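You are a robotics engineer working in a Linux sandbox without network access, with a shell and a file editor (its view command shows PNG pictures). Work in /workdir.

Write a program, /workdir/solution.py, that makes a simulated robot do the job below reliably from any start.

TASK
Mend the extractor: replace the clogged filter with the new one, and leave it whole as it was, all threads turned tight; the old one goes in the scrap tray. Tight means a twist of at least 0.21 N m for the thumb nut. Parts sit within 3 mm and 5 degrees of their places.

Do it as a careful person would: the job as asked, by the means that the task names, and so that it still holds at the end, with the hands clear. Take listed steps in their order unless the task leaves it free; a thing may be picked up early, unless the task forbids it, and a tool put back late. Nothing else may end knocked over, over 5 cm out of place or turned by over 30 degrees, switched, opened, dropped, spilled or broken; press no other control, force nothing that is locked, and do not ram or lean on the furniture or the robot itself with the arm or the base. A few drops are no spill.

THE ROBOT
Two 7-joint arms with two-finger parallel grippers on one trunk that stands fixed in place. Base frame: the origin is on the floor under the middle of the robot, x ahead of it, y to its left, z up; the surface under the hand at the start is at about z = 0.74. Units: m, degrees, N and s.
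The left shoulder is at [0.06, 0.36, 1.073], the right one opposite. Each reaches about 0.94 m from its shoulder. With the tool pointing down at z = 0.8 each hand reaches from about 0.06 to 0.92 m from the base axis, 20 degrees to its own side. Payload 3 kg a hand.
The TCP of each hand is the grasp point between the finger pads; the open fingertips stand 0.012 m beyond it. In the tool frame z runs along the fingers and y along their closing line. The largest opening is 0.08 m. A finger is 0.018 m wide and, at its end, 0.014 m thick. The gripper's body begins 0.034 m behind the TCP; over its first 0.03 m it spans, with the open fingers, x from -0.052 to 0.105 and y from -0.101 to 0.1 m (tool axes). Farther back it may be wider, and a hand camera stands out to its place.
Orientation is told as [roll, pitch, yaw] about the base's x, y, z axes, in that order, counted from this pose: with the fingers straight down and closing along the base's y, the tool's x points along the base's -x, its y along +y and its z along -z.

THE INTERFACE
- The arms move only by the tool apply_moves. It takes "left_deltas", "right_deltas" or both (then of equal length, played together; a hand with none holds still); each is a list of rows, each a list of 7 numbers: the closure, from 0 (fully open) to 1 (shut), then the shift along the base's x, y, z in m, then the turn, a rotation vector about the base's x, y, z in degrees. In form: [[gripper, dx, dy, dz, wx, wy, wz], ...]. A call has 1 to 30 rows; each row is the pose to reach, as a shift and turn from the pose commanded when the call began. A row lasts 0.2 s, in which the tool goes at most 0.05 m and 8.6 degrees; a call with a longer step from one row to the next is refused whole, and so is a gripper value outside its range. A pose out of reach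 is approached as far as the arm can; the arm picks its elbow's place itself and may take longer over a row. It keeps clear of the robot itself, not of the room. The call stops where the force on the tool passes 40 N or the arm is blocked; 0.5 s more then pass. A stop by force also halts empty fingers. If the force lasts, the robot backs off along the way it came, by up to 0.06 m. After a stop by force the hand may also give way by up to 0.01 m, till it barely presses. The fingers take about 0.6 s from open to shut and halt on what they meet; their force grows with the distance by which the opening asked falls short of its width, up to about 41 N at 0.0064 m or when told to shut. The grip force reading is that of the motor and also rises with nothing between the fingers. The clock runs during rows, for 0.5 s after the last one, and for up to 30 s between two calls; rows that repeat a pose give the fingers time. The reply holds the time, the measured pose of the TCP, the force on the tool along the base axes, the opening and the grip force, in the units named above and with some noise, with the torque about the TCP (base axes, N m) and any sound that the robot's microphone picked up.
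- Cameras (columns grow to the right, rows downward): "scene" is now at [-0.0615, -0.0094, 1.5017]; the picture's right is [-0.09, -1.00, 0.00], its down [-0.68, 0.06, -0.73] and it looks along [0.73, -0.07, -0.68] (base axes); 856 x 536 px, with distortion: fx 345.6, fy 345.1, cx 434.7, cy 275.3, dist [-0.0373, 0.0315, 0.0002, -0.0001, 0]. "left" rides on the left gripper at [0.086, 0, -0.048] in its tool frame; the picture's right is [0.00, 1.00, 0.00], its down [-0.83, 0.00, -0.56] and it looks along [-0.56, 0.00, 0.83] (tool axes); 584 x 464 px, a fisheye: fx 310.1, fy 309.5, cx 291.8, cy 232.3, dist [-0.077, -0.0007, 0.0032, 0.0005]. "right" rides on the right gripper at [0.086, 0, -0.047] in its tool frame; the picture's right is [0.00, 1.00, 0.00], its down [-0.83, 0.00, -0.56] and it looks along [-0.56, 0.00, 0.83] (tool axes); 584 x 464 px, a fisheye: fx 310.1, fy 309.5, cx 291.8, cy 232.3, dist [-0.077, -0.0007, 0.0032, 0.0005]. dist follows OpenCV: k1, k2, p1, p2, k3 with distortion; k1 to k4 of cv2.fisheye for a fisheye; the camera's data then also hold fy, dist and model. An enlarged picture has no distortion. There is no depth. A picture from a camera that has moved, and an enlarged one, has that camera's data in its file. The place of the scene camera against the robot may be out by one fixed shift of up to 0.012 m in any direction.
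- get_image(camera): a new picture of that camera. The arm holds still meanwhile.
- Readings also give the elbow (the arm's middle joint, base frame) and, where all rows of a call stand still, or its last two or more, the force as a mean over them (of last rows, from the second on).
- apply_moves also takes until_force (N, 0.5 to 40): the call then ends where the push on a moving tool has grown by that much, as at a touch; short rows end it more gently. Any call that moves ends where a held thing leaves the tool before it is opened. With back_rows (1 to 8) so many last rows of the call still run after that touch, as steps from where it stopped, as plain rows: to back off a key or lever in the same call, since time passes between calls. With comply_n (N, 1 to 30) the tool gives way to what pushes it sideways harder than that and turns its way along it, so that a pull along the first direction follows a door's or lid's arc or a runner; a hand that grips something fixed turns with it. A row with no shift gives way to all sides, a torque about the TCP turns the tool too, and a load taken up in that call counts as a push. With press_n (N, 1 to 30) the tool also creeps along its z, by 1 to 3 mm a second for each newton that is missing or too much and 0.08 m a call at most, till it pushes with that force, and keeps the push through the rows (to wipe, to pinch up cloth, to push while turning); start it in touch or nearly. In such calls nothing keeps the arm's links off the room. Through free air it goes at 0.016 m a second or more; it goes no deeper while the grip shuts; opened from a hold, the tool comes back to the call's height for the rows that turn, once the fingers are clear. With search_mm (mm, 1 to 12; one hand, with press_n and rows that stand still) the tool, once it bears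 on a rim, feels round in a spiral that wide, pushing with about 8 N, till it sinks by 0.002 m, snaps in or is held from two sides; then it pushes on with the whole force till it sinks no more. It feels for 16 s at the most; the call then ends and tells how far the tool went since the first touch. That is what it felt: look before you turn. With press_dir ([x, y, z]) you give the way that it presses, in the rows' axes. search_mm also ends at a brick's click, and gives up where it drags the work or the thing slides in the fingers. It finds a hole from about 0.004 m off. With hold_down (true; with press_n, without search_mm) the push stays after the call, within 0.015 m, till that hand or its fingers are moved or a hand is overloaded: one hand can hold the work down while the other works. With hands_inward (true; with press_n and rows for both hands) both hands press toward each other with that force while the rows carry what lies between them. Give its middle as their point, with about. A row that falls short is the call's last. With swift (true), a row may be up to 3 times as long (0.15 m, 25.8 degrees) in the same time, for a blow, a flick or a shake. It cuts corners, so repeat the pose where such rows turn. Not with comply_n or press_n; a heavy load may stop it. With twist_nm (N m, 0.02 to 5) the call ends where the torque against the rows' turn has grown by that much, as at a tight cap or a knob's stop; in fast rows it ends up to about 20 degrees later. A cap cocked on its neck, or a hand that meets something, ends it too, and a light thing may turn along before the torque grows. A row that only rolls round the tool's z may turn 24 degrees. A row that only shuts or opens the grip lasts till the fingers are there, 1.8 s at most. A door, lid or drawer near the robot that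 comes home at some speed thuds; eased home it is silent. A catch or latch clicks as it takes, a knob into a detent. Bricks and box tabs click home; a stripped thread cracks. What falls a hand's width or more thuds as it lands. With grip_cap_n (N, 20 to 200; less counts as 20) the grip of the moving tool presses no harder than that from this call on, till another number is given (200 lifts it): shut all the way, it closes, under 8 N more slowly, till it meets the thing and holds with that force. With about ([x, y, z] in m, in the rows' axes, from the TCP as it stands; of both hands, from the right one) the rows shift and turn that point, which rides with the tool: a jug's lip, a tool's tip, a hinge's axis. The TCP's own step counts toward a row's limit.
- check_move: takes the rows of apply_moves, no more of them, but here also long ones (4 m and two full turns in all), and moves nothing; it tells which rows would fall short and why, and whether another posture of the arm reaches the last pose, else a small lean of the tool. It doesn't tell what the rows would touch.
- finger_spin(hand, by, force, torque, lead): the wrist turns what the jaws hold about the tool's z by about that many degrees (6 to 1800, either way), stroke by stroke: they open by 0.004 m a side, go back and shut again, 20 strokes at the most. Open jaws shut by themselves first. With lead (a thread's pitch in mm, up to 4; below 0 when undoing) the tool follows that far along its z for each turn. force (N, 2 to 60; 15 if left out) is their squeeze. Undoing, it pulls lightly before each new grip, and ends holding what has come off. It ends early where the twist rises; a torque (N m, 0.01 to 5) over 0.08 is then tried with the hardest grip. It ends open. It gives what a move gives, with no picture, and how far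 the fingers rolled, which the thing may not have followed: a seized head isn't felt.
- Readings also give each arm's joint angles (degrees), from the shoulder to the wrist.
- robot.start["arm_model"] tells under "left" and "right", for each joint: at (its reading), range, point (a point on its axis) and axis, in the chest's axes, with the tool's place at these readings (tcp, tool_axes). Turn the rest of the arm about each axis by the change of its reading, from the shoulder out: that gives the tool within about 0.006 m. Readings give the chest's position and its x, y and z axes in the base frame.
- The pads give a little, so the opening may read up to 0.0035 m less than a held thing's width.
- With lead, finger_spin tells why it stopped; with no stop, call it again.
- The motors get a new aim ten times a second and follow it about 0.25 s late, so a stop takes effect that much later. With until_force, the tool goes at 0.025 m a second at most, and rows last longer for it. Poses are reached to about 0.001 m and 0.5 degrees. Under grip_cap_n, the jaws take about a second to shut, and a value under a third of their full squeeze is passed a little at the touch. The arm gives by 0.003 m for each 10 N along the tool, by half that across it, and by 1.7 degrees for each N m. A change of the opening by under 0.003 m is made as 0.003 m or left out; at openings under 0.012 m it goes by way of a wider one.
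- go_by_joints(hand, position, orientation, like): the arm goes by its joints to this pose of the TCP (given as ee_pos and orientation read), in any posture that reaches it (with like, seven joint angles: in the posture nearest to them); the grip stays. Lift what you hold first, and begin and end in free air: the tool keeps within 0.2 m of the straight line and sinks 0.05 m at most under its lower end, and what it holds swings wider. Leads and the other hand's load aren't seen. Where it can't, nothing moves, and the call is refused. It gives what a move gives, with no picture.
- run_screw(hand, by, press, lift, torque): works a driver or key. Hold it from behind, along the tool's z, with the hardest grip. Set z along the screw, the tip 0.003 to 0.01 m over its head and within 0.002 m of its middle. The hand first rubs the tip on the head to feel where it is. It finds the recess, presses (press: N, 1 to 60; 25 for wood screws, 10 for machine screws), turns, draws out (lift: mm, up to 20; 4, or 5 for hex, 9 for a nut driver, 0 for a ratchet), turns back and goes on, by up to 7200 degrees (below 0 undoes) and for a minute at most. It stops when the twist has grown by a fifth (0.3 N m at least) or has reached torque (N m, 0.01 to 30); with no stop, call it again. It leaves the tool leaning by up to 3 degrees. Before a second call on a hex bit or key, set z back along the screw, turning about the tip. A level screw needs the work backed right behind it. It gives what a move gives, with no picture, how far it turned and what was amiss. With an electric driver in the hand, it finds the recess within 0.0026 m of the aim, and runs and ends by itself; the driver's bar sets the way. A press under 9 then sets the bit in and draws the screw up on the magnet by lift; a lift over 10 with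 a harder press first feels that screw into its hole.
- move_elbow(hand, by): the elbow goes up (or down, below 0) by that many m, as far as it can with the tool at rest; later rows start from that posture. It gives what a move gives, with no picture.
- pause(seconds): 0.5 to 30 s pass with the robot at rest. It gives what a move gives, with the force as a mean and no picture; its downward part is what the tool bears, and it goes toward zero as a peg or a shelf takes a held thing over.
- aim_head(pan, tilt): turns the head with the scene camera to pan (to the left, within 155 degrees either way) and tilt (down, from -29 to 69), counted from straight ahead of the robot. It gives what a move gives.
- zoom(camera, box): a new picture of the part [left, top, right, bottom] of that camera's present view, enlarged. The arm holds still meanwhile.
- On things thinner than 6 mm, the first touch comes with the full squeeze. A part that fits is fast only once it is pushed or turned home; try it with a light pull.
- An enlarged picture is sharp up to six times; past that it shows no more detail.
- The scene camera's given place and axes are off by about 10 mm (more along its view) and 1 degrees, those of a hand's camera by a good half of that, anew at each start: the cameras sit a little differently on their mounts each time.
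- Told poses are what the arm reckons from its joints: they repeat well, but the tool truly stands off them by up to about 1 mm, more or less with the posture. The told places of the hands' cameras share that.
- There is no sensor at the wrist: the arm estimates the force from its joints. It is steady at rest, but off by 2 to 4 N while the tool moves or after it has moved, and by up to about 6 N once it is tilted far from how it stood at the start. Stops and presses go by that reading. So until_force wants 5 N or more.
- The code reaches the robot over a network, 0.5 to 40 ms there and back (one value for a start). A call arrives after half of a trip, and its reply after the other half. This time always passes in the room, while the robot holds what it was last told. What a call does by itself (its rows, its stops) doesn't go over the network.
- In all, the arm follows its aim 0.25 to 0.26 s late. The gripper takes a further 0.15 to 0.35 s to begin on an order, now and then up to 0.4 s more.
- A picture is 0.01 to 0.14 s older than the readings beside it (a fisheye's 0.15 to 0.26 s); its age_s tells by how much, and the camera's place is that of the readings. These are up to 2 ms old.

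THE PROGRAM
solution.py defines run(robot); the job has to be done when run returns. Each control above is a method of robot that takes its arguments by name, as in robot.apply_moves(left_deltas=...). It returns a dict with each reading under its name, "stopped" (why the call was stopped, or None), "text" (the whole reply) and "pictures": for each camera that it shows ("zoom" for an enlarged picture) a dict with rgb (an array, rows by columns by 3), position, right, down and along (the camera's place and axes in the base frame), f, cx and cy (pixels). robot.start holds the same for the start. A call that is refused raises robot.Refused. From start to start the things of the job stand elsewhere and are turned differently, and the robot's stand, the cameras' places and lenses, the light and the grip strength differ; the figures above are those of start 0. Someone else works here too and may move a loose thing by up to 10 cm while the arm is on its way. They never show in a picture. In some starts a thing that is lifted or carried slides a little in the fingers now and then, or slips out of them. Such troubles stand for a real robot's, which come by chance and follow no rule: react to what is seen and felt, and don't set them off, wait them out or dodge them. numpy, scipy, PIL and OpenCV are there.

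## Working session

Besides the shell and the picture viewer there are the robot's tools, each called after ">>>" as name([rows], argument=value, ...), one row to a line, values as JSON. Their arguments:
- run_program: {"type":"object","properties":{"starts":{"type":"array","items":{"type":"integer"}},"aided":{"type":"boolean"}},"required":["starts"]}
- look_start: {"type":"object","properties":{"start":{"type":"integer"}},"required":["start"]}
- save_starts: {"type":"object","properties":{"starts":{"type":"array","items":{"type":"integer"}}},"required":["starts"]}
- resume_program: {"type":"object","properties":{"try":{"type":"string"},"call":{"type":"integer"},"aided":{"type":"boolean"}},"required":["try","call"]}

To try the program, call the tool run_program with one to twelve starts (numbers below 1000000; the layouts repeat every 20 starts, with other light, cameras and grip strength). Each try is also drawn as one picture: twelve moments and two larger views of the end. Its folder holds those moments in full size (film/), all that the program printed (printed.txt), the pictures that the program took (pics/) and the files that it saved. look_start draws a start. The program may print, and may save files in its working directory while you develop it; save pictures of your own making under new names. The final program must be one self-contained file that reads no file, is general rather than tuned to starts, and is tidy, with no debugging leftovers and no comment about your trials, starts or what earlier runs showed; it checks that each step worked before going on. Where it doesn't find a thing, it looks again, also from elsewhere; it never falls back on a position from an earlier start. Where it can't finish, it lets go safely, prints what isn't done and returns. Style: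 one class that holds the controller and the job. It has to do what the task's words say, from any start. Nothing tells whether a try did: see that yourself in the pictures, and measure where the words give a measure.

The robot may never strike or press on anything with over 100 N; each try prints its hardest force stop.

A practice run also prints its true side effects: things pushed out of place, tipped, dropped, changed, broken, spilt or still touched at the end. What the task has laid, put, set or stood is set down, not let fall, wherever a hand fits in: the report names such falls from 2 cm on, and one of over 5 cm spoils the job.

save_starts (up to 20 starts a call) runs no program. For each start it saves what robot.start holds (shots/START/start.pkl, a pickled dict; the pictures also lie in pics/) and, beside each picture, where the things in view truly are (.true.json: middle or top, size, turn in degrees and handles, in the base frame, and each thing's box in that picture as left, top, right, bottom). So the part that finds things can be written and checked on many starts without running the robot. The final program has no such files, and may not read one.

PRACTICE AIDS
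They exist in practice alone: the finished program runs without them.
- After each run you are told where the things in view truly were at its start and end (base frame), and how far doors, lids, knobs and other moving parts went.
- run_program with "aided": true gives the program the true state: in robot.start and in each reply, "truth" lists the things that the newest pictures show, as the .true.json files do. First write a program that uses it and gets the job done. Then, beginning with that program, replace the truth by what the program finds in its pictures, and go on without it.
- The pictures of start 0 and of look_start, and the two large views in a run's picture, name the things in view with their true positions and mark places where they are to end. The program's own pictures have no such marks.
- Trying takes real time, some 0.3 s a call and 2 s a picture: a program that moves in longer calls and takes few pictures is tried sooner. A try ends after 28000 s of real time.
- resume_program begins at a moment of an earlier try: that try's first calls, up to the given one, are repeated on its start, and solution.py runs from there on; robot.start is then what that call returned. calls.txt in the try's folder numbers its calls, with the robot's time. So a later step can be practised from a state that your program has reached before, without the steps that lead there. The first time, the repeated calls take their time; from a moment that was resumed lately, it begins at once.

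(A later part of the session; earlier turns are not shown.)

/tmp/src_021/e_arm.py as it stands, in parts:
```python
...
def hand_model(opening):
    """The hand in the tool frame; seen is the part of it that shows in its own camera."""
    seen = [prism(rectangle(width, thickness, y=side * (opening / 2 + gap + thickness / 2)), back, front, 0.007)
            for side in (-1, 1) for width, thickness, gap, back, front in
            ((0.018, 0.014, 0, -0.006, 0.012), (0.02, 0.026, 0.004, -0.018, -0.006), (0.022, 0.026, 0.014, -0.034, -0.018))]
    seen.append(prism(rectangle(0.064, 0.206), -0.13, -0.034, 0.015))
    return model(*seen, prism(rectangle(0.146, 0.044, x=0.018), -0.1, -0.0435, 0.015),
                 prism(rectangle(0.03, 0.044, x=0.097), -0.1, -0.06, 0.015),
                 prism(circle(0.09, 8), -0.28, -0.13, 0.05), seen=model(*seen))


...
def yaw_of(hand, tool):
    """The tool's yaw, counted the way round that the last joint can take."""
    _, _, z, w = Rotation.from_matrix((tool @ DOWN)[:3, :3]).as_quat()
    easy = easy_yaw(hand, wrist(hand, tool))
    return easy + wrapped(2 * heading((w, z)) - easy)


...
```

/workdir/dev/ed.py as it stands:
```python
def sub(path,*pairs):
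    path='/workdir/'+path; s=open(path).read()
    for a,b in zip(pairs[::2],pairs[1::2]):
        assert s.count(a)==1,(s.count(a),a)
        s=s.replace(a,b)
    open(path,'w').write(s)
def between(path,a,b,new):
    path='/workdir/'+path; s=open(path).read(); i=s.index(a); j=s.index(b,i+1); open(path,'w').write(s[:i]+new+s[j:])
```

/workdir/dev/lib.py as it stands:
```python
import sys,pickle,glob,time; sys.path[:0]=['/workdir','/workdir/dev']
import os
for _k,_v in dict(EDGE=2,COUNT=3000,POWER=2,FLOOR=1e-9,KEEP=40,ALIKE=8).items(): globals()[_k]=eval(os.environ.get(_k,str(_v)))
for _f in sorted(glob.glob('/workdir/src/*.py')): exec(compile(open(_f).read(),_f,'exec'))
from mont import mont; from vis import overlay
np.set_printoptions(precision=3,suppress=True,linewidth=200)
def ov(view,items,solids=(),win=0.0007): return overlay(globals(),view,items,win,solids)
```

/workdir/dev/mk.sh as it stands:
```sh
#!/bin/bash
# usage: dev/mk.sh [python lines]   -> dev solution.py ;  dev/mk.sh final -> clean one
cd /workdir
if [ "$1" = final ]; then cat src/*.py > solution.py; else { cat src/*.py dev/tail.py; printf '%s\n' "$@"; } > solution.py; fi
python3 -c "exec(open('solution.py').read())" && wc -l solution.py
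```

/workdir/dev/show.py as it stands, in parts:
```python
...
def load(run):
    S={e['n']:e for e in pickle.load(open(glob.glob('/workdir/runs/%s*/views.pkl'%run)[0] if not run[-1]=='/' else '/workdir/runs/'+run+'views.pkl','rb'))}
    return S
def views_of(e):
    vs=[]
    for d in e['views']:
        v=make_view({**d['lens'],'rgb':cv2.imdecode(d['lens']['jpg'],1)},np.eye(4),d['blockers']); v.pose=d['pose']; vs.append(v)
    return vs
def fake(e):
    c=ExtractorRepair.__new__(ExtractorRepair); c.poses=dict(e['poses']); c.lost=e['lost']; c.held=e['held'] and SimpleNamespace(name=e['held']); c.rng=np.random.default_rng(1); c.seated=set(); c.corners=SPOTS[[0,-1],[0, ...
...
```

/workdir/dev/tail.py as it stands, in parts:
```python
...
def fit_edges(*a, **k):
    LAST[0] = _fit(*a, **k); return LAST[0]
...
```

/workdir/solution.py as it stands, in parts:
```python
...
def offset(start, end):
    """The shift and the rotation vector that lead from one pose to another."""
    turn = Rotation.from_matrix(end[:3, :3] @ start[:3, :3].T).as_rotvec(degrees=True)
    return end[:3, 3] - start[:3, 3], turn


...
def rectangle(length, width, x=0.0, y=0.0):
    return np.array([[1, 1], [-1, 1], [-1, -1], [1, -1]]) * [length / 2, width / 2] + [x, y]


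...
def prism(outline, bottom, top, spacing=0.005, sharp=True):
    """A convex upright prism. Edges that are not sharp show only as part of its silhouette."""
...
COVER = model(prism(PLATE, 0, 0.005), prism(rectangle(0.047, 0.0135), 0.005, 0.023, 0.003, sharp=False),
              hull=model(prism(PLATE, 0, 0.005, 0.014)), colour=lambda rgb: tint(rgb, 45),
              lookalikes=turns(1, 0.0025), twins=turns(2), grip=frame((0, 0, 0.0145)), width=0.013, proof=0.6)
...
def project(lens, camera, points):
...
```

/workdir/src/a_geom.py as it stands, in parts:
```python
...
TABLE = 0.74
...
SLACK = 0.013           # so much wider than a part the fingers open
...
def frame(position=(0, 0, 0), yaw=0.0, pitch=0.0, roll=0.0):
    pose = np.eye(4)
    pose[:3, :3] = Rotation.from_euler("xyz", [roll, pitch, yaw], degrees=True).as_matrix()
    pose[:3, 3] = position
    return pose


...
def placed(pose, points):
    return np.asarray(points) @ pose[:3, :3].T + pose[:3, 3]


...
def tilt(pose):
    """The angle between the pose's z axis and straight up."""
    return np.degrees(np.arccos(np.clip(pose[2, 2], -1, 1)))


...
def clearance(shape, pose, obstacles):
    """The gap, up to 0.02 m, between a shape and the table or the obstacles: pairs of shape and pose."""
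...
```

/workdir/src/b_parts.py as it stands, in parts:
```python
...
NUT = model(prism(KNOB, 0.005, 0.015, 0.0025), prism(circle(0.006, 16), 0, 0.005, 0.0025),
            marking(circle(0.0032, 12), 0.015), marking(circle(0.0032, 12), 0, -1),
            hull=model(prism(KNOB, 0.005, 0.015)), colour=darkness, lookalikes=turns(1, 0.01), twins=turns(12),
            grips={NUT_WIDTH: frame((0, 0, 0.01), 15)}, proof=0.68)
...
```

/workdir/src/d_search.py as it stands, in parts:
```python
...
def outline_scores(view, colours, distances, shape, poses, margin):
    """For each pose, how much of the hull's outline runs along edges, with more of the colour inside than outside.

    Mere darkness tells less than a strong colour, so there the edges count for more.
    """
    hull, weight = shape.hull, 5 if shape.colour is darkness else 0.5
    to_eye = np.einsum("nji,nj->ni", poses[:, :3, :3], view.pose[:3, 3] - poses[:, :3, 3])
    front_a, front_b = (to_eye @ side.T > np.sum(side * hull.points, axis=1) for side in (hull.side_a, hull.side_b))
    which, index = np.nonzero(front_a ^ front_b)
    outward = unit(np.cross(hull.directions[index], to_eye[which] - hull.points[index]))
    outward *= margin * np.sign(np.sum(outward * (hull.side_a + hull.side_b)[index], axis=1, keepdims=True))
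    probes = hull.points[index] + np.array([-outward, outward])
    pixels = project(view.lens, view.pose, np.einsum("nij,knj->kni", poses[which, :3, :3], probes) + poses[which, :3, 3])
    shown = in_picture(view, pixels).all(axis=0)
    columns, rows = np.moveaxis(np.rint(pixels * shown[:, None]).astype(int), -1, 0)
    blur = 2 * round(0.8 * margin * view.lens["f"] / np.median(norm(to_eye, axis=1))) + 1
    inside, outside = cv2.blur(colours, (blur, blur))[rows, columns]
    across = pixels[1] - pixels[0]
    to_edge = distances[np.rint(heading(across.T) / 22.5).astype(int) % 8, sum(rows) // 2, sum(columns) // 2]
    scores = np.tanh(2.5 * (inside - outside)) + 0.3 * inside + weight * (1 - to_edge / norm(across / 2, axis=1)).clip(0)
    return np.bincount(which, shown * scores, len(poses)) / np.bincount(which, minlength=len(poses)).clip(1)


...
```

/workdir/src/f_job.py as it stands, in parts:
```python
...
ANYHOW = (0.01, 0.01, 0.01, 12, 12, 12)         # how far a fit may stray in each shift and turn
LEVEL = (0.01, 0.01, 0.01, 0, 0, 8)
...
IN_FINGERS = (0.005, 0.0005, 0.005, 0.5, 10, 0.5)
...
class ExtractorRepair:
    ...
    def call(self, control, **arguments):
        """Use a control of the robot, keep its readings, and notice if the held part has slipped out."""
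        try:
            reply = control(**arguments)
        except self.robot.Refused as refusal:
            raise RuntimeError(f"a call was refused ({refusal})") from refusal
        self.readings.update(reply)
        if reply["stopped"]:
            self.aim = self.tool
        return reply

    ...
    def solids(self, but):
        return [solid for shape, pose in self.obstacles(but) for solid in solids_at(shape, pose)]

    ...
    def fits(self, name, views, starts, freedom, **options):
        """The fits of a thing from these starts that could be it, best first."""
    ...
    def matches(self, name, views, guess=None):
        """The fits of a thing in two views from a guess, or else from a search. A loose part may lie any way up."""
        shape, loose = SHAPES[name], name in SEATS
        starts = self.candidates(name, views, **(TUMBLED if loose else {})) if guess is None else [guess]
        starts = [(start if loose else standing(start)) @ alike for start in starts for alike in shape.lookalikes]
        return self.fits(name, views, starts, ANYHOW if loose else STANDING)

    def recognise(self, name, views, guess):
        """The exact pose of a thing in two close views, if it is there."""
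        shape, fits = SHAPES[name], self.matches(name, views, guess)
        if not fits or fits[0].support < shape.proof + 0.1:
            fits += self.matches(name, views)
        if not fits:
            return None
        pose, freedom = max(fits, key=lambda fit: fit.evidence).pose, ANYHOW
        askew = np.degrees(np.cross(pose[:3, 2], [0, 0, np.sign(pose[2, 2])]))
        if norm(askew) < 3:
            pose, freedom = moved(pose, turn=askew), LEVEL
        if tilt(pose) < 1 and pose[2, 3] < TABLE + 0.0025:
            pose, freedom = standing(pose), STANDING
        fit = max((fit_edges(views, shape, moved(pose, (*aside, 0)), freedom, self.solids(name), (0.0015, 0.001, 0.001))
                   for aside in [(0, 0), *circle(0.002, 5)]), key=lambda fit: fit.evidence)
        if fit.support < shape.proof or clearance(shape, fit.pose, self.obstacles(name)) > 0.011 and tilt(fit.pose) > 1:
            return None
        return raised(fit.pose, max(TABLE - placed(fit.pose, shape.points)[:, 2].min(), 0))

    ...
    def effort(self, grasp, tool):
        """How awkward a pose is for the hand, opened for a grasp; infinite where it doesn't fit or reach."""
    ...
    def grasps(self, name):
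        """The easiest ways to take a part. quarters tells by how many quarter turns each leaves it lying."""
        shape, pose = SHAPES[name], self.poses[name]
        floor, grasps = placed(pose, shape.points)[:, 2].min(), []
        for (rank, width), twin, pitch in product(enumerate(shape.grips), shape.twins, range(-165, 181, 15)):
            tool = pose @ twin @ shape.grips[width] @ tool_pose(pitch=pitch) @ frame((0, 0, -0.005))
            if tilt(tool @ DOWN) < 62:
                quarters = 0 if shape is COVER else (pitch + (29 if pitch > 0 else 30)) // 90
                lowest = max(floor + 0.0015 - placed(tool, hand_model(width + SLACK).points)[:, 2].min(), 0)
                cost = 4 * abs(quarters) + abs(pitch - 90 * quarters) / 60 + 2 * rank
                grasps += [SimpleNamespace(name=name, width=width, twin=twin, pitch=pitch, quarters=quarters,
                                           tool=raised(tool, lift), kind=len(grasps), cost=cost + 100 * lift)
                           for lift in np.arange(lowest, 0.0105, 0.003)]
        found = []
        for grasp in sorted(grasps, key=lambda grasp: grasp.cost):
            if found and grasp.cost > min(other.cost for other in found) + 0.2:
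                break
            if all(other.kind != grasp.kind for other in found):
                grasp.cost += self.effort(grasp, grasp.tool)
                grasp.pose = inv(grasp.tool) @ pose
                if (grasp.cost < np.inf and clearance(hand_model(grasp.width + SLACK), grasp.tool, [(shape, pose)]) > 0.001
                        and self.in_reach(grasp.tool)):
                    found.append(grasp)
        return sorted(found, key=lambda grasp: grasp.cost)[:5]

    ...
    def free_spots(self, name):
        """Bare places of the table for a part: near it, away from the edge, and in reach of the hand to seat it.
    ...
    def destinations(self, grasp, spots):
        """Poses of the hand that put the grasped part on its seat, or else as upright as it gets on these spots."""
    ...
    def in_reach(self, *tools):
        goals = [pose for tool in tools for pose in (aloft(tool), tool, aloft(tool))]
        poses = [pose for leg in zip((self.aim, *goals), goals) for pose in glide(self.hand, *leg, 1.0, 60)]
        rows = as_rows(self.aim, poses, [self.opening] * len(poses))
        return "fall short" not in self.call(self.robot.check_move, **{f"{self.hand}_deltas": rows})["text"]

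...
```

```bash
cd /workdir; python3 - <<'EOF'
import sys; sys.path.insert(0,'dev')
from ed import *
sub('src/f_job.py',
'''        pose, freedom = max(fits, key=lambda fit: fit.evidence).pose, ANYHOW
''','''        sunk = [max(-clearance(shape, fit.pose, []) - 0.001, 0) for fit in fits]
        pose, freedom = fits[np.argmax([fit.evidence for fit in fits] - 8000 * np.array(sunk))].pose, ANYHOW
''',
'''        """Use a control of the robot, keep its readings, and notice if the held part has slipped out."""''',
'''        """Use a control of the robot and keep its readings."""''')
EOF
python3 dev/t10.py 2 | grep -v " got 180 \| got 90 " | cut -c1-150; cat src/*.py | awk 'length>120{print FILENAME": "NR": "length": "$0}'
```

```text
023_start401 17 true 0 got None WRONG ['t130 0.81/183 ev79 sunk-11.0']
023_start401 19 true 0 got None WRONG ['t132 0.77/169 ev65 sunk-12.9', 't51 0.63/182 ev45 sunk-11.6']
023_start401 40 true 90 got 89  ['t90 0.90/179 ev92 sunk0.1', 't90 0.76/183 ev69 sunk-0.0']
023_start410 25 true 33 got 33  ['t33 0.95/145 ev84 sunk-0.8', 't146 0.65/200 ev52 sunk-0.7']
023_start410 76 true 180 got 0 WRONG ['t178 0.78/204 ev80 sunk0.6', 't1 0.91/145 ev78 sunk5.4']
023_start410 81 true 180 got 175  ['t177 0.81/196 ev84 sunk0.4', 't1 0.91/145 ev78 sunk4.7']
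023_start410 110 true 180 got 173  ['t176 0.80/196 ev82 sunk0.0', 't1 0.92/145 ev79 sunk4.2']
023_start410 126 true 180 got 176  ['t176 0.80/196 ev82 sunk0.2', 't1 0.93/145 ev80 sunk4.2']
023_start410 146 true 180 got 175  ['t176 0.77/197 ev76 sunk1.5', 't4 0.83/142 ev64 sunk5.7']
106 109
-: 398: 121:     pixels = project(view.lens, view.pose, np.einsum("nij,knj->kni", poses[which, :3, :3], probes) + poses[which, :3, 3])
-: 405: 121:     scores = np.tanh(2.5 * (inside - outside)) + 0.3 * inside + weight * (1 - to_edge / norm(across / 2, axis=1)).clip(0)
-: 514: 124:             ((0.018, 0.014, 0, -0.006, 0.012), (0.02, 0.026, 0.004, -0.018, -0.006), (0.022, 0.026, 0.014, -0.034, -0.018))]
-: 978: 128:         self.corners[1, 0] = max(np.percentile(far_ends[far_ends > 0], 30), *(pose[0, 3] + 0.1 for pose in self.poses.values()))
-: 1046: 123:                 if (grasp.cost < np.inf and clearance(hand_model(grasp.width + SLACK), grasp.tool, [(shape, pose)]) > 0.001
-: 1067: 125:             for end in (next(self.free_spots("cover"))[0], self.poses["scrap tray"][:3, 3], self.poses["new filter"][:3, 3]):
-: 1099: 122:             plans = [(grasp.cost + cost + abs(yaw_of(self.hand, tool) - yaw_of(self.hand, grasp.tool)) / 120, grasp, tool)
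-: 1103: 121:                 rated = [(cost + self.effort(grasp, tool), grasp, tool) for cost, grasp, tool in plans[first:first + 40]]
-: 1115: 127:         askew = min(norm(offset(np.eye(4), local @ twin)[1]) if shape is COVER else tilt(local @ twin) for twin in shape.twins)
-: 1178: 123:             fits += [fit_edges([view], shape, frame((x, 0, z), pitch=swing) @ start, IN_FINGERS) for x, z, swing in slides]
```

```bash
cd /workdir; cat > /tmp/q.py <<'EOF'
import sys,re; sys.path.insert(0,'dev')
from show import *
S=load('023_start410/')
for n in (76,81,146):
    e=S[n]; c=fake(e); vs=views_of(e)
    for g in (e['guess'],None):
        fits=c.matches(e['name'],vs,g)
        print(n,['t%.0f %.2f/%d ev%.0f sunk%.1f xy%s'%(tilt(f.pose),f.support,f.edges,f.evidence,1000*(TABLE-placed(f.pose,NUT.points)[:,2].min()),np.round(f.pose[:2,3]*1000)) for f in fits[:6]])
    c=fake(e); p=c.recognise(e['name'],vs,e['guess']); print(p[:3,3],tilt(p),fit_edges(vs,NUT,p,LEVEL,c.solids(e['name']),()).support)
EOF
python3 /tmp/q.py; python3 dev/show.py 4 0.6 023_start410:76,81; grep -n -A12 '#76 ' runs/023_start410/trace.txt | cut -c1-180
```

```text
76 ['t178 0.78/204 ev80 sunk0.6 xy[561. -45.]', 't1 0.91/145 ev78 sunk5.4 xy[561. -45.]']
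76 ['t2 0.96/141 ev83 sunk0.5 xy[589. -41.]', 't1 0.95/141 ev82 sunk0.4 xy[589. -41.]', 't178 0.79/198 ev80 sunk0.7 xy[561. -45.]', 't178 0.79/196 ev80 sunk0.5 xy[561. -45.]', 't1 0.91/142 ev76 sunk5.1 xy[561. -45.]', 't1 0.90/142 ev75 sunk5.1 xy[561. -45.]']
[ 0.588 -0.04   0.74 ] 0.0 0.9586206896551724
81 ['t177 0.81/196 ev84 sunk0.4 xy[553. -54.]', 't1 0.91/145 ev78 sunk4.7 xy[553. -55.]']
81 ['t177 0.81/196 ev85 sunk0.5 xy[553. -54.]', 't177 0.78/198 ev79 sunk0.5 xy[553. -54.]', 't1 0.91/145 ev78 sunk4.6 xy[553. -54.]', 't0 0.90/142 ev75 sunk4.6 xy[554. -55.]', 't3 0.97/113 ev68 sunk0.6 xy[590. -43.]', 't3 0.97/113 ev68 sunk0.7 xy[590. -43.]']
[ 0.554 -0.054  0.756] 175.1829742796651 0.697560975609756
146 ['t176 0.77/197 ev76 sunk1.5 xy[551. -53.]', 't4 0.83/142 ev64 sunk5.7 xy[552. -54.]']
146 ['t176 0.79/196 ev80 sunk1.3 xy[551. -53.]', 't176 0.79/196 ev80 sunk1.2 xy[551. -53.]', 't1 0.90/142 ev74 sunk5.3 xy[551. -54.]', 't1 0.88/142 ev72 sunk5.3 xy[551. -54.]', 't49 0.56/148 ev26 sunk6.1 xy[550. -60.]', 't52 0.54/156 ev25 sunk-0.9 xy[545. -55.]']
[ 0.552 -0.053  0.756] 175.25979914735774 0.7019230769230769
209: 749  963.2 l   recog first nut #76 [561.0 -44.9 755.2 y-70.5 t180.0] d[-1.6  0.5  2.7] [['0.77/204', '0.90/145'], ['0.80/196', '0.94/141', '0.94/141']] 2.7s
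210- 750  963.2 l   located first nut err [ 1.  -0.9  0.7] true yaw -131.0 tilt 180
211- 756  973.2 l   recog cover #77 [508.8 84.4 848.6 y-57.0 t0.0] d[0.3 0.3 0.6] [['0.91/303', '0.97/199']] 0.2s
212- 757  973.2 l   located extractor err [ 0.7 -0.6 -0.3] true yaw -56.0 tilt 0
213- 757  973.2 l   grasps [(-165, 9.9), (-165, 10.1), (-150, 10.4), (165, 10.5), (180, 10.6)] 0.3s
214- 758  973.2 l   plan pitch -165 q -2 from [562.2 -45.5 755.6 y-25.5 t15.0] to [555.0 -55.0 755.9 y-30.0 t15.0] table 0.4s
215- 762  979.1 l   confirm first nut #78 0.75/99 [-0.1  0.7  0. ]
216- 770  987.0 l   inhand #79 0.86/94 [ 1.   0.1 -0.1] [-0.  -2.2  0. ] w 0.0263
217- 773  990.5 l   inhand #80 0.80/94 [-0.2  0.1  0.6] [ 0.  -0.1  0. ] w 0.0263
218- 789 1006.5 l   lower -0.6 xy [0.2 0.2] F [-0.6, 2.3, 4.9]
219- 799 1018.5 l   recog first nut #81 [554.2 -54.1 756.0 y104.3 t175.8] d[0.1 0.1 1. ] [['0.81/196', '0.91/145']] 0.2s
220- 800 1018.5 l   located first nut err [ 0.9 -0.5  1.5] true yaw -136.0 tilt 180
221- 807 1026.9 l   recog cover #82 [508.9 84.2 848.1 y-57.1 t0.0] d[ 0.3 -0.3  0.1] [['0.90/303', '0.97/199']] 0.2s
```

View /workdir/pics/m1.png

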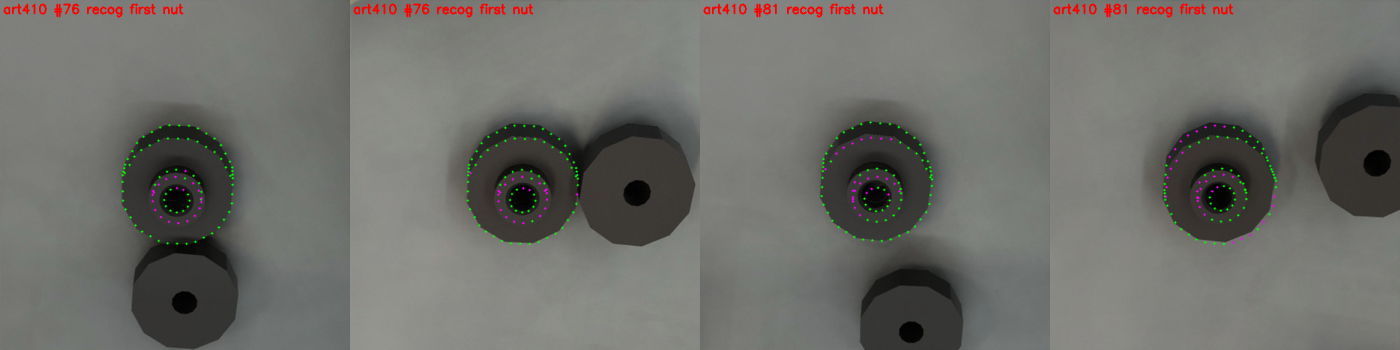

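```bash
cd /workdir; python3 - <<'EOF'
import sys; sys.path.insert(0,'dev')
from ed import *
sub('src/d_search.py',
'''    probes = hull.points[index] + np.array([-outward, outward])
    pixels = project(view.lens, view.pose, np.einsum("nij,knj->kni", poses[which, :3, :3], probes) + poses[which, :3, 3])
''','''    probes = np.einsum("nij,knj->kni", poses[which, :3, :3], hull.points[index] + np.array([-outward, outward]))
    pixels = project(view.lens, view.pose, probes + poses[which, :3, 3])
''',
'''    scores = np.tanh(2.5 * (inside - outside)) + 0.3 * inside + weight * (1 - to_edge / norm(across / 2, axis=1)).clip(0)
''','''    on_edge = (1 - to_edge / norm(across / 2, axis=1)).clip(0)
    scores = np.tanh(2.5 * (inside - outside)) + 0.3 * inside + weight * on_edge
''')
sub('src/e_arm.py',
'''    seen = [prism(rectangle(width, thickness, y=side * (opening / 2 + gap + thickness / 2)), back, front, 0.007)
            for side in (-1, 1) for width, thickness, gap, back, front in
            ((0.018, 0.014, 0, -0.006, 0.012), (0.02, 0.026, 0.004, -0.018, -0.006), (0.022, 0.026, 0.014, -0.034, -0.018))]
''','''    finger = ((0.018, 0.014, 0, -0.006, 0.012), (0.02, 0.026, 0.004, -0.018, -0.006),
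              (0.022, 0.026, 0.014, -0.034, -0.018))
    seen = [prism(rectangle(width, thickness, y=side * (opening / 2 + gap + thickness / 2)), back, front, 0.007)
            for side in (-1, 1) for width, thickness, gap, back, front in finger]
''')
sub('src/f_job.py',
'''        self.corners[1, 0] = max(np.percentile(far_ends[far_ends > 0], 30), *(pose[0, 3] + 0.1 for pose in self.poses.values()))
''','''        farthest = max(pose[0, 3] for pose in self.poses.values())
        self.corners[1, 0] = max(np.percentile(far_ends[far_ends > 0], 30), farthest + 0.1)
''',
'''                grasp.pose = inv(grasp.tool) @ pose
                if (grasp.cost < np.inf and clearance(hand_model(grasp.width + SLACK), grasp.tool, [(shape, pose)]) > 0.001
                        and self.in_reach(grasp.tool)):
''','''                grasp.pose, hand = inv(grasp.tool) @ pose, hand_model(grasp.width + SLACK)
                if (grasp.cost < np.inf and clearance(hand, grasp.tool, [(shape, pose)]) > 0.001
                        and self.in_reach(grasp.tool)):
''',
'''            for end in (next(self.free_spots("cover"))[0], self.poses["scrap tray"][:3, 3], self.poses["new filter"][:3, 3]):
''','''            ends = [self.poses[other][:3, 3] for other in ("scrap tray", "new filter")]
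            for end in (*ends, next(self.free_spots("cover"))[0]):
''',
'''            plans = [(grasp.cost + cost + abs(yaw_of(self.hand, tool) - yaw_of(self.hand, grasp.tool)) / 120, grasp, tool)
                     for grasp in grasps for tool, cost in self.destinations(grasp, spots)]
''','''            plans = [(grasp.cost + cost + abs(yaw_of(self.hand, tool) - yaw_of(self.hand, grasp.tool)) / 120,
                      grasp, tool) for grasp in grasps for tool, cost in self.destinations(grasp, spots)]
''',
'''                rated = [(cost + self.effort(grasp, tool), grasp, tool) for cost, grasp, tool in plans[first:first + 40]]
''','''                rated = [(cost + self.effort(*plan), *plan) for cost, *plan in plans[first:first + 40]]
''',
'''        askew = min(norm(offset(np.eye(4), local @ twin)[1]) if shape is COVER else tilt(local @ twin) for twin in shape.twins)
''','''        askew = min(norm(offset(np.eye(4), local @ twin)[1]) if shape is COVER else tilt(local @ twin)
                    for twin in shape.twins)
''',
'''        sunk = [max(-clearance(shape, fit.pose, []) - 0.001, 0) for fit in fits]
        pose, freedom = fits[np.argmax([fit.evidence for fit in fits] - 8000 * np.array(sunk))].pose, ANYHOW
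''','''        under_table = np.array([-clearance(shape, fit.pose, []) - 0.001 for fit in fits]).clip(0)
        pose, freedom = fits[np.argmax([fit.evidence for fit in fits] - 8000 * under_table)].pose, ANYHOW
''')
EOF
cat src/*.py | awk 'length>120' | wc -l; dev/mk.sh; python3 -m pyflakes solution.py 2>&1 | head; cp -r src /tmp/src_024
```

```text
1
1476 solution.py
python3.13: No module named pyflakes
```

```bash
cd /workdir; python3 - <<'EOF'
import sys; sys.path.insert(0,'dev')
from ed import *
sub('src/f_job.py',
'''            fits += [fit_edges([view], shape, frame((x, 0, z), pitch=swing) @ start, IN_FINGERS) for x, z, swing in slides]
''','''            fits += [fit_edges([view], shape, frame((x, 0, z), pitch=swing) @ start, IN_FINGERS)
                     for x, z, swing in slides]
''')
EOF
cat src/*.py | awk 'length>120' | wc -l; dev/mk.sh; cp src/* /tmp/src_024/
```

```text
0
1477 solution.py
```

>>> run_program(starts=[500,501,503,505,508,509,510,513,515,517,518,519])

```text
start 500: the program ran to its end; ended at 1440 s after 1510 calls; force stops 0; side effects: none; picture: runs/024_start500/film.png
truly, at the start (base frame, m): fume extractor middle [0.768, 0.025, 0.802], turned -118.0 degrees; new filter middle [0.684, 0.224, 0.775], turned 39.0 degrees; filter cover middle [0.768, 0.025, 0.86], turned -118.0 degrees; thumb nut middle [0.794, 0.073, 0.861], turned -118.0 degrees; thumb nut middle [0.742, -0.024, 0.861], turned -118.0 degrees; clogged filter middle [0.768, 0.025, 0.818], turned -118.0 degrees; scrap tray inside top [0.672, -0.216, 0.744], turned -77.0 degrees; scrap tray middle [0.672, -0.216, 0.755], turned -77.0 degrees; spares tray middle [0.708, 0.232, 0.744], turned -82.0 degrees
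truly, at the end (base frame, m): fume extractor middle [0.771, 0.027, 0.802], turned -120.0 degrees; new filter middle [0.772, 0.026, 0.818], turned 44.0 degrees; filter cover middle [0.772, 0.027, 0.86], turned -120.0 degrees; thumb nut middle [0.799, 0.074, 0.861], turned -65.0 degrees; thumb nut middle [0.744, -0.021, 0.861], turned -33.0 degrees; clogged filter middle [0.672, -0.216, 0.774], turned -120.0 degrees; scrap tray inside top [0.672, -0.216, 0.744], turned -77.0 degrees
Trying again: the new filter has moved.
The second nut is tight at 0.40 N m.
The first nut is tight at 0.39 N m.
The filter is replaced.

start 501: the program ran to its end; ended at 1328 s after 1160 calls; force stops 0; side effects: none; picture: runs/024_start501/film.png
truly, at the start (base frame, m): fume extractor middle [0.754, 0.101, 0.802], turned -130.0 degrees; new filter middle [0.739, 0.312, 0.775], turned 130.0 degrees; filter cover middle [0.754, 0.101, 0.86], turned -130.0 degrees; thumb nut middle [0.789, 0.143, 0.861], turned -130.0 degrees; thumb nut middle [0.719, 0.059, 0.861], turned -130.0 degrees; clogged filter middle [0.754, 0.101, 0.818], turned -130.0 degrees; scrap tray inside top [0.659, -0.114, 0.744], turned -91.0 degrees; scrap tray middle [0.659, -0.114, 0.755], turned -91.0 degrees; spares tray middle [0.745, 0.364, 0.744], turned -64.0 degrees
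truly, at the end (base frame, m): fume extractor middle [0.753, 0.102, 0.802], turned -127.0 degrees; new filter middle [0.753, 0.101, 0.818], turned 129.0 degrees; filter cover middle [0.753, 0.102, 0.86], turned -127.0 degrees; thumb nut middle [0.786, 0.146, 0.861], turned -75.0 degrees; thumb nut middle [0.72, 0.057, 0.861], turned -74.0 degrees; clogged filter middle [0.659, -0.115, 0.774], turned -133.0 degrees; scrap tray inside top [0.659, -0.114, 0.744], turned -91.0 degrees
The second nut is tight at 0.38 N m.
The first nut is tight at 0.42 N m.
The filter is replaced.

start 503: the program ran to its end; ended at 1263 s after 1094 calls; force stops 0; side effects: none; picture: runs/024_start503/film.png
truly, at the start (base frame, m): fume extractor middle [0.639, 0.093, 0.802], turned -95.0 degrees; new filter middle [0.619, 0.332, 0.775], turned 31.0 degrees; filter cover middle [0.639, 0.093, 0.86], turned -95.0 degrees; thumb nut middle [0.643, 0.148, 0.861], turned -95.0 degrees; thumb nut middle [0.635, 0.038, 0.861], turned -95.0 degrees; clogged filter middle [0.639, 0.093, 0.818], turned -95.0 degrees; scrap tray inside top [0.636, -0.173, 0.744], turned -84.0 degrees; scrap tray middle [0.636, -0.173, 0.755], turned -84.0 degrees; spares tray middle [0.641, 0.312, 0.744], turned -82.0 degrees; yellow t-shirt middle [0.749, 0.567, 0.772], its own corners (two of the hem, then the upper outer ends) [[0.745, 0.646, 0.741], [0.753, 0.574, 0.741], [0.651, 0.518, 0.741], [0.826, 0.622, 0.741]], the middle of its top edge [0.727, 0.483, 0.745], 20% lying open
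truly, at the end (base frame, m): fume extractor middle [0.636, 0.094, 0.802], turned -97.0 degrees; new filter middle [0.635, 0.093, 0.818], turned 33.0 degrees; filter cover middle [0.635, 0.094, 0.86], turned -97.0 degrees; thumb nut middle [0.642, 0.149, 0.861], turned -41.0 degrees; thumb nut middle [0.629, 0.04, 0.861], turned -48.0 degrees; clogged filter middle [0.635, -0.172, 0.774], turned -97.0 degrees; scrap tray inside top [0.636, -0.173, 0.744], turned -84.0 degrees
The second nut is tight at 0.42 N m.
The first nut is tight at 0.39 N m.
The filter is replaced.

start 505: the program ran to its end; ended at 1231 s after 1066 calls; force stops 0; side effects: none; picture: runs/024_start505/film.png
truly, at the start (base frame, m): fume extractor middle [0.666, 0.002, 0.802], turned -114.0 degrees; new filter middle [0.665, 0.204, 0.775], turned 157.0 degrees; filter cover middle [0.666, 0.002, 0.86], turned -114.0 degrees; thumb nut middle [0.689, 0.052, 0.861], turned -114.0 degrees; thumb nut middle [0.643, -0.048, 0.861], turned -114.0 degrees; clogged filter middle [0.666, 0.002, 0.818], turned -114.0 degrees; scrap tray inside top [0.728, -0.211, 0.744], turned -90.0 degrees; spares tray middle [0.696, 0.249, 0.744], turned -80.0 degrees; scrap tray middle [0.728, -0.211, 0.755], turned -90.0 degrees
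truly, at the end (base frame, m): fume extractor middle [0.666, 0.003, 0.802], turned -117.0 degrees; new filter middle [0.667, 0.003, 0.818], turned 149.0 degrees; filter cover middle [0.667, 0.003, 0.86], turned -117.0 degrees; thumb nut middle [0.691, 0.052, 0.861], turned -96.0 degrees; thumb nut middle [0.641, -0.046, 0.861], turned -64.0 degrees; clogged filter middle [0.727, -0.212, 0.774], turned -119.0 degrees; scrap tray inside top [0.728, -0.211, 0.744], turned -90.0 degrees
The second nut is tight at 0.39 N m.
The first nut is tight at 0.41 N m.
The filter is replaced.

start 508: the program ran to its end; ended at 1336 s after 1279 calls; force stops 0; side effects: none; picture: runs/024_start508/film.png
truly, at the start (base frame, m): fume extractor middle [0.652, 0.023, 0.802], turned -85.0 degrees; new filter middle [0.603, 0.168, 0.775], turned -83.0 degrees; filter cover middle [0.652, 0.023, 0.86], turned -85.0 degrees; thumb nut middle [0.647, 0.077, 0.861], turned -85.0 degrees; thumb nut middle [0.657, -0.032, 0.861], turned -85.0 degrees; clogged filter middle [0.652, 0.023, 0.818], turned -85.0 degrees; scrap tray inside top [0.576, -0.278, 0.744], turned -111.0 degrees; scrap tray middle [0.576, -0.278, 0.755], turned -111.0 degrees; spares tray middle [0.603, 0.218, 0.744], turned -78.0 degrees; yellow t-shirt middle [0.699, 0.467, 0.772], its own corners (two of the hem, then the upper outer ends) [[0.694, 0.546, 0.741], [0.703, 0.474, 0.741], [0.601, 0.418, 0.741], [0.776, 0.522, 0.741]], the middle of its top edge [0.677, 0.383, 0.745], 20% lying open; fume extractor leaflet middle [0.872, -0.036, 0.873], turned -89.0 degrees
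truly, at the end (base frame, m): fume extractor middle [0.649, 0.022, 0.802], turned -87.0 degrees; new filter middle [0.649, 0.022, 0.818], turned -79.0 degrees; filter cover middle [0.648, 0.021, 0.86], turned -87.0 degrees; thumb nut middle [0.646, 0.077, 0.861], turned -33.0 degrees; thumb nut middle [0.652, -0.033, 0.861], turned -32.0 degrees; clogged filter middle [0.576, -0.277, 0.774], turned -80.0 degrees; scrap tray inside top [0.576, -0.278, 0.744], turned -111.0 degrees
Trying again: the new filter has moved.
The second nut is tight at 0.48 N m.
The first nut is tight at 0.41 N m.
The filter is replaced.

start 509: the program ran to its end; ended at 1248 s after 1111 calls; force stops 0; side effects: none; picture: runs/024_start509/film.png
truly, at the start (base frame, m): fume extractor middle [0.588, -0.118, 0.802], turned -93.0 degrees; new filter middle [0.659, 0.174, 0.775], turned -60.0 degrees; filter cover middle [0.588, -0.118, 0.86], turned -93.0 degrees; thumb nut middle [0.591, -0.063, 0.861], turned -93.0 degrees; thumb nut middle [0.586, -0.173, 0.861], turned -93.0 degrees; clogged filter middle [0.588, -0.118, 0.818], turned -93.0 degrees; scrap tray inside top [0.701, -0.315, 0.744], turned -69.0 degrees; scrap tray middle [0.701, -0.315, 0.755], turned -69.0 degrees; spares tray middle [0.681, 0.13, 0.744], turned -66.0 degrees
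truly, at the end (base frame, m): fume extractor middle [0.584, -0.118, 0.802], turned -87.0 degrees; new filter middle [0.585, -0.118, 0.818], turned -53.0 degrees; filter cover middle [0.584, -0.119, 0.86], turned -87.0 degrees; thumb nut middle [0.582, -0.063, 0.861], turned -31.0 degrees; thumb nut middle [0.587, -0.173, 0.861], turned -37.0 degrees; clogged filter middle [0.701, -0.315, 0.774], turned -97.0 degrees; scrap tray inside top [0.701, -0.314, 0.744], turned -69.0 degrees
The second nut is tight at 0.45 N m.
The first nut is tight at 0.39 N m.
The filter is replaced.

start 510: the program ran to its end; ended at 1234 s after 1090 calls; force stops 0; side effects: none; picture: runs/024_start510/film.png
truly, at the start (base frame, m): fume extractor middle [0.509, 0.089, 0.802], turned -59.0 degrees; new filter middle [0.562, 0.28, 0.775], turned -79.0 degrees; filter cover middle [0.509, 0.089, 0.86], turned -59.0 degrees; thumb nut middle [0.481, 0.137, 0.861], turned -59.0 degrees; thumb nut middle [0.537, 0.042, 0.861], turned -59.0 degrees; clogged filter middle [0.509, 0.089, 0.818], turned -59.0 degrees; scrap tray inside top [0.632, -0.187, 0.744], turned -95.0 degrees; scrap tray middle [0.632, -0.187, 0.755], turned -95.0 degrees; spares tray middle [0.619, 0.305, 0.744], turned -96.0 degrees; yellow t-shirt middle [0.749, 0.567, 0.772], its own corners (two of the hem, then the upper outer ends) [[0.744, 0.646, 0.741], [0.753, 0.574, 0.741], [0.651, 0.518, 0.741], [0.826, 0.622, 0.741]], the middle of its top edge [0.727, 0.483, 0.745], 20% lying open
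truly, at the end (base frame, m): fume extractor middle [0.507, 0.089, 0.802], turned -62.0 degrees; new filter middle [0.508, 0.09, 0.818], turned -76.0 degrees; filter cover middle [0.507, 0.091, 0.86], turned -62.0 degrees; thumb nut middle [0.481, 0.138, 0.861], turned 16.0 degrees; thumb nut middle [0.533, 0.041, 0.861], turned -4.0 degrees; clogged filter middle [0.632, -0.187, 0.774], turned -66.0 degrees; scrap tray inside top [0.632, -0.187, 0.744], turned -95.0 degrees
The second nut is tight at 0.40 N m.
The first nut is tight at 0.40 N m.
The filter is replaced.

start 513: the program ran to its end; ended at 1260 s after 1143 calls; force stops 0; side effects: none; picture: runs/024_start513/film.png
truly, at the start (base frame, m): fume extractor middle [0.451, 0.011, 0.802], turned -28.0 degrees; new filter middle [0.515, 0.312, 0.775], turned -91.0 degrees; filter cover middle [0.451, 0.011, 0.86], turned -28.0 degrees; thumb nut middle [0.403, 0.037, 0.861], turned -28.0 degrees; thumb nut middle [0.5, -0.014, 0.861], turned -28.0 degrees; clogged filter middle [0.451, 0.011, 0.818], turned -28.0 degrees; scrap tray inside top [0.596, -0.181, 0.744], turned -117.0 degrees; spares tray middle [0.55, 0.27, 0.744], turned -120.0 degrees; scrap tray middle [0.596, -0.181, 0.755], turned -117.0 degrees; yellow t-shirt middle [0.699, 0.567, 0.772], its own corners (two of the hem, then the upper outer ends) [[0.695, 0.646, 0.741], [0.703, 0.574, 0.741], [0.601, 0.518, 0.741], [0.776, 0.622, 0.741]], the middle of its top edge [0.677, 0.483, 0.745], 20% lying open; fume extractor leaflet middle [0.854, 0.112, 0.873], turned -85.0 degrees
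truly, at the end (base frame, m): fume extractor middle [0.452, 0.01, 0.802], turned -26.0 degrees; new filter middle [0.452, 0.009, 0.818], turned -86.0 degrees; filter cover middle [0.453, 0.009, 0.86], turned -26.0 degrees; thumb nut middle [0.403, 0.034, 0.861], turned 60.0 degrees; thumb nut middle [0.501, -0.015, 0.861], turned 31.0 degrees; clogged filter middle [0.597, -0.181, 0.774], turned -30.0 degrees; scrap tray inside top [0.596, -0.181, 0.744], turned -117.0 degrees
The second nut is tight at 0.41 N m.
The first nut is tight at 0.41 N m.
The filter is replaced.

start 515: the program ran to its end; ended at 1236 s after 1110 calls; force stops 0; side effects: none; picture: runs/024_start515/film.png
truly, at the start (base frame, m): fume extractor middle [0.542, 0.058, 0.802], turned -138.0 degrees; new filter middle [0.599, 0.264, 0.775], turned -83.0 degrees; filter cover middle [0.542, 0.058, 0.86], turned -138.0 degrees; thumb nut middle [0.583, 0.095, 0.861], turned -138.0 degrees; thumb nut middle [0.501, 0.021, 0.861], turned -138.0 degrees; clogged filter middle [0.542, 0.058, 0.818], turned -138.0 degrees; scrap tray inside top [0.635, -0.176, 0.744], turned -102.0 degrees; spares tray middle [0.554, 0.258, 0.744], turned -83.0 degrees; scrap tray middle [0.635, -0.176, 0.755], turned -102.0 degrees; yellow t-shirt middle [0.749, 0.567, 0.772], its own corners (two of the hem, then the upper outer ends) [[0.745, 0.646, 0.741], [0.753, 0.574, 0.741], [0.651, 0.518, 0.741], [0.826, 0.622, 0.741]], the middle of its top edge [0.727, 0.483, 0.745], 20% lying open
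truly, at the end (base frame, m): fume extractor middle [0.543, 0.059, 0.802], turned -142.0 degrees; new filter middle [0.544, 0.059, 0.818], turned -84.0 degrees; filter cover middle [0.544, 0.059, 0.86], turned -142.0 degrees; thumb nut middle [0.587, 0.093, 0.861], turned -87.0 degrees; thumb nut middle [0.5, 0.026, 0.861], turned -117.0 degrees; clogged filter middle [0.635, -0.176, 0.774], turned -134.0 degrees; scrap tray inside top [0.635, -0.176, 0.744], turned -102.0 degrees
The second nut is tight at 0.42 N m.
The first nut is tight at 0.42 N m.
The filter is replaced.

start 517: the program ran to its end; ended at 1257 s after 1145 calls; force stops 0; side effects: none; picture: runs/024_start517/film.png
truly, at the start (base frame, m): fume extractor middle [0.51, 0.078, 0.802], turned -36.0 degrees; new filter middle [0.602, 0.291, 0.775], turned -65.0 degrees; filter cover middle [0.51, 0.078, 0.86], turned -36.0 degrees; thumb nut middle [0.465, 0.11, 0.861], turned -36.0 degrees; thumb nut middle [0.554, 0.045, 0.861], turned -36.0 degrees; clogged filter middle [0.51, 0.078, 0.818], turned -36.0 degrees; scrap tray inside top [0.576, -0.17, 0.744], turned -78.0 degrees; scrap tray middle [0.576, -0.17, 0.755], turned -78.0 degrees; spares tray middle [0.603, 0.34, 0.744], turned -88.0 degrees
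truly, at the end (base frame, m): fume extractor middle [0.51, 0.075, 0.802], turned -36.0 degrees; new filter middle [0.51, 0.075, 0.818], turned -75.0 degrees; filter cover middle [0.511, 0.074, 0.86], turned -36.0 degrees; thumb nut middle [0.466, 0.107, 0.861], turned 26.0 degrees; thumb nut middle [0.555, 0.043, 0.861], turned 48.0 degrees; clogged filter middle [0.576, -0.17, 0.774], turned -34.0 degrees; scrap tray inside top [0.576, -0.17, 0.744], turned -78.0 degrees
The second nut is tight at 0.42 N m.
The first nut is tight at 0.42 N m.
The filter is replaced.

start 518: the program ran to its end; ended at 1311 s after 1122 calls; force stops 0; side effects: none; picture: runs/024_start518/film.png
truly, at the start (base frame, m): fume extractor middle [0.743, -0.003, 0.802], turned -83.0 degrees; new filter middle [0.644, 0.185, 0.775], turned -89.0 degrees; filter cover middle [0.743, -0.003, 0.86], turned -83.0 degrees; thumb nut middle [0.737, 0.051, 0.861], turned -83.0 degrees; thumb nut middle [0.75, -0.058, 0.861], turned -83.0 degrees; clogged filter middle [0.743, -0.003, 0.818], turned -83.0 degrees; scrap tray inside top [0.704, -0.3, 0.744], turned -99.0 degrees; scrap tray middle [0.704, -0.3, 0.755], turned -99.0 degrees; spares tray middle [0.599, 0.184, 0.744], turned -89.0 degrees; yellow t-shirt middle [0.799, 0.467, 0.772], its own corners (two of the hem, then the upper outer ends) [[0.795, 0.546, 0.741], [0.803, 0.474, 0.741], [0.701, 0.418, 0.741], [0.876, 0.522, 0.741]], the middle of its top edge [0.777, 0.383, 0.745], 20% lying open
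truly, at the end (base frame, m): fume extractor middle [0.743, -0.003, 0.802], turned -85.0 degrees; new filter middle [0.743, -0.002, 0.818], turned -97.0 degrees; filter cover middle [0.743, -0.003, 0.86], turned -85.0 degrees; thumb nut middle [0.738, 0.052, 0.861], turned -34.0 degrees; thumb nut middle [0.748, -0.057, 0.861], turned -35.0 degrees; clogged filter middle [0.704, -0.299, 0.774], turned -86.0 degrees; scrap tray inside top [0.704, -0.3, 0.744], turned -99.0 degrees
The second nut is tight at 0.48 N m.
The first nut is tight at 0.42 N m.
The filter is replaced.

start 519: the program ran to its end; ended at 1278 s after 1198 calls; force stops 0; side effects: none; picture: runs/024_start519/film.png
truly, at the start (base frame, m): fume extractor middle [0.757, 0.076, 0.802], turned -96.0 degrees; new filter middle [0.713, 0.355, 0.775], turned -157.0 degrees; filter cover middle [0.757, 0.076, 0.86], turned -96.0 degrees; thumb nut middle [0.763, 0.13, 0.861], turned -96.0 degrees; thumb nut middle [0.751, 0.021, 0.861], turned -96.0 degrees; clogged filter middle [0.757, 0.076, 0.818], turned -96.0 degrees; scrap tray inside top [0.726, -0.169, 0.744], turned -105.0 degrees; spares tray middle [0.72, 0.309, 0.744], turned -97.0 degrees; scrap tray middle [0.726, -0.169, 0.755], turned -105.0 degrees
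truly, at the end (base frame, m): fume extractor middle [0.753, 0.073, 0.802], turned -92.0 degrees; new filter middle [0.753, 0.073, 0.818], turned -160.0 degrees; filter cover middle [0.752, 0.074, 0.86], turned -92.0 degrees; thumb nut middle [0.755, 0.128, 0.861], turned -39.0 degrees; thumb nut middle [0.75, 0.018, 0.861], turned -39.0 degrees; clogged filter middle [0.727, -0.168, 0.774], turned -86.0 degrees; scrap tray inside top [0.726, -0.169, 0.744], turned -105.0 degrees
The second nut is tight at 0.43 N m.
The first nut is tight at 0.47 N m.
The filter is replaced.
```

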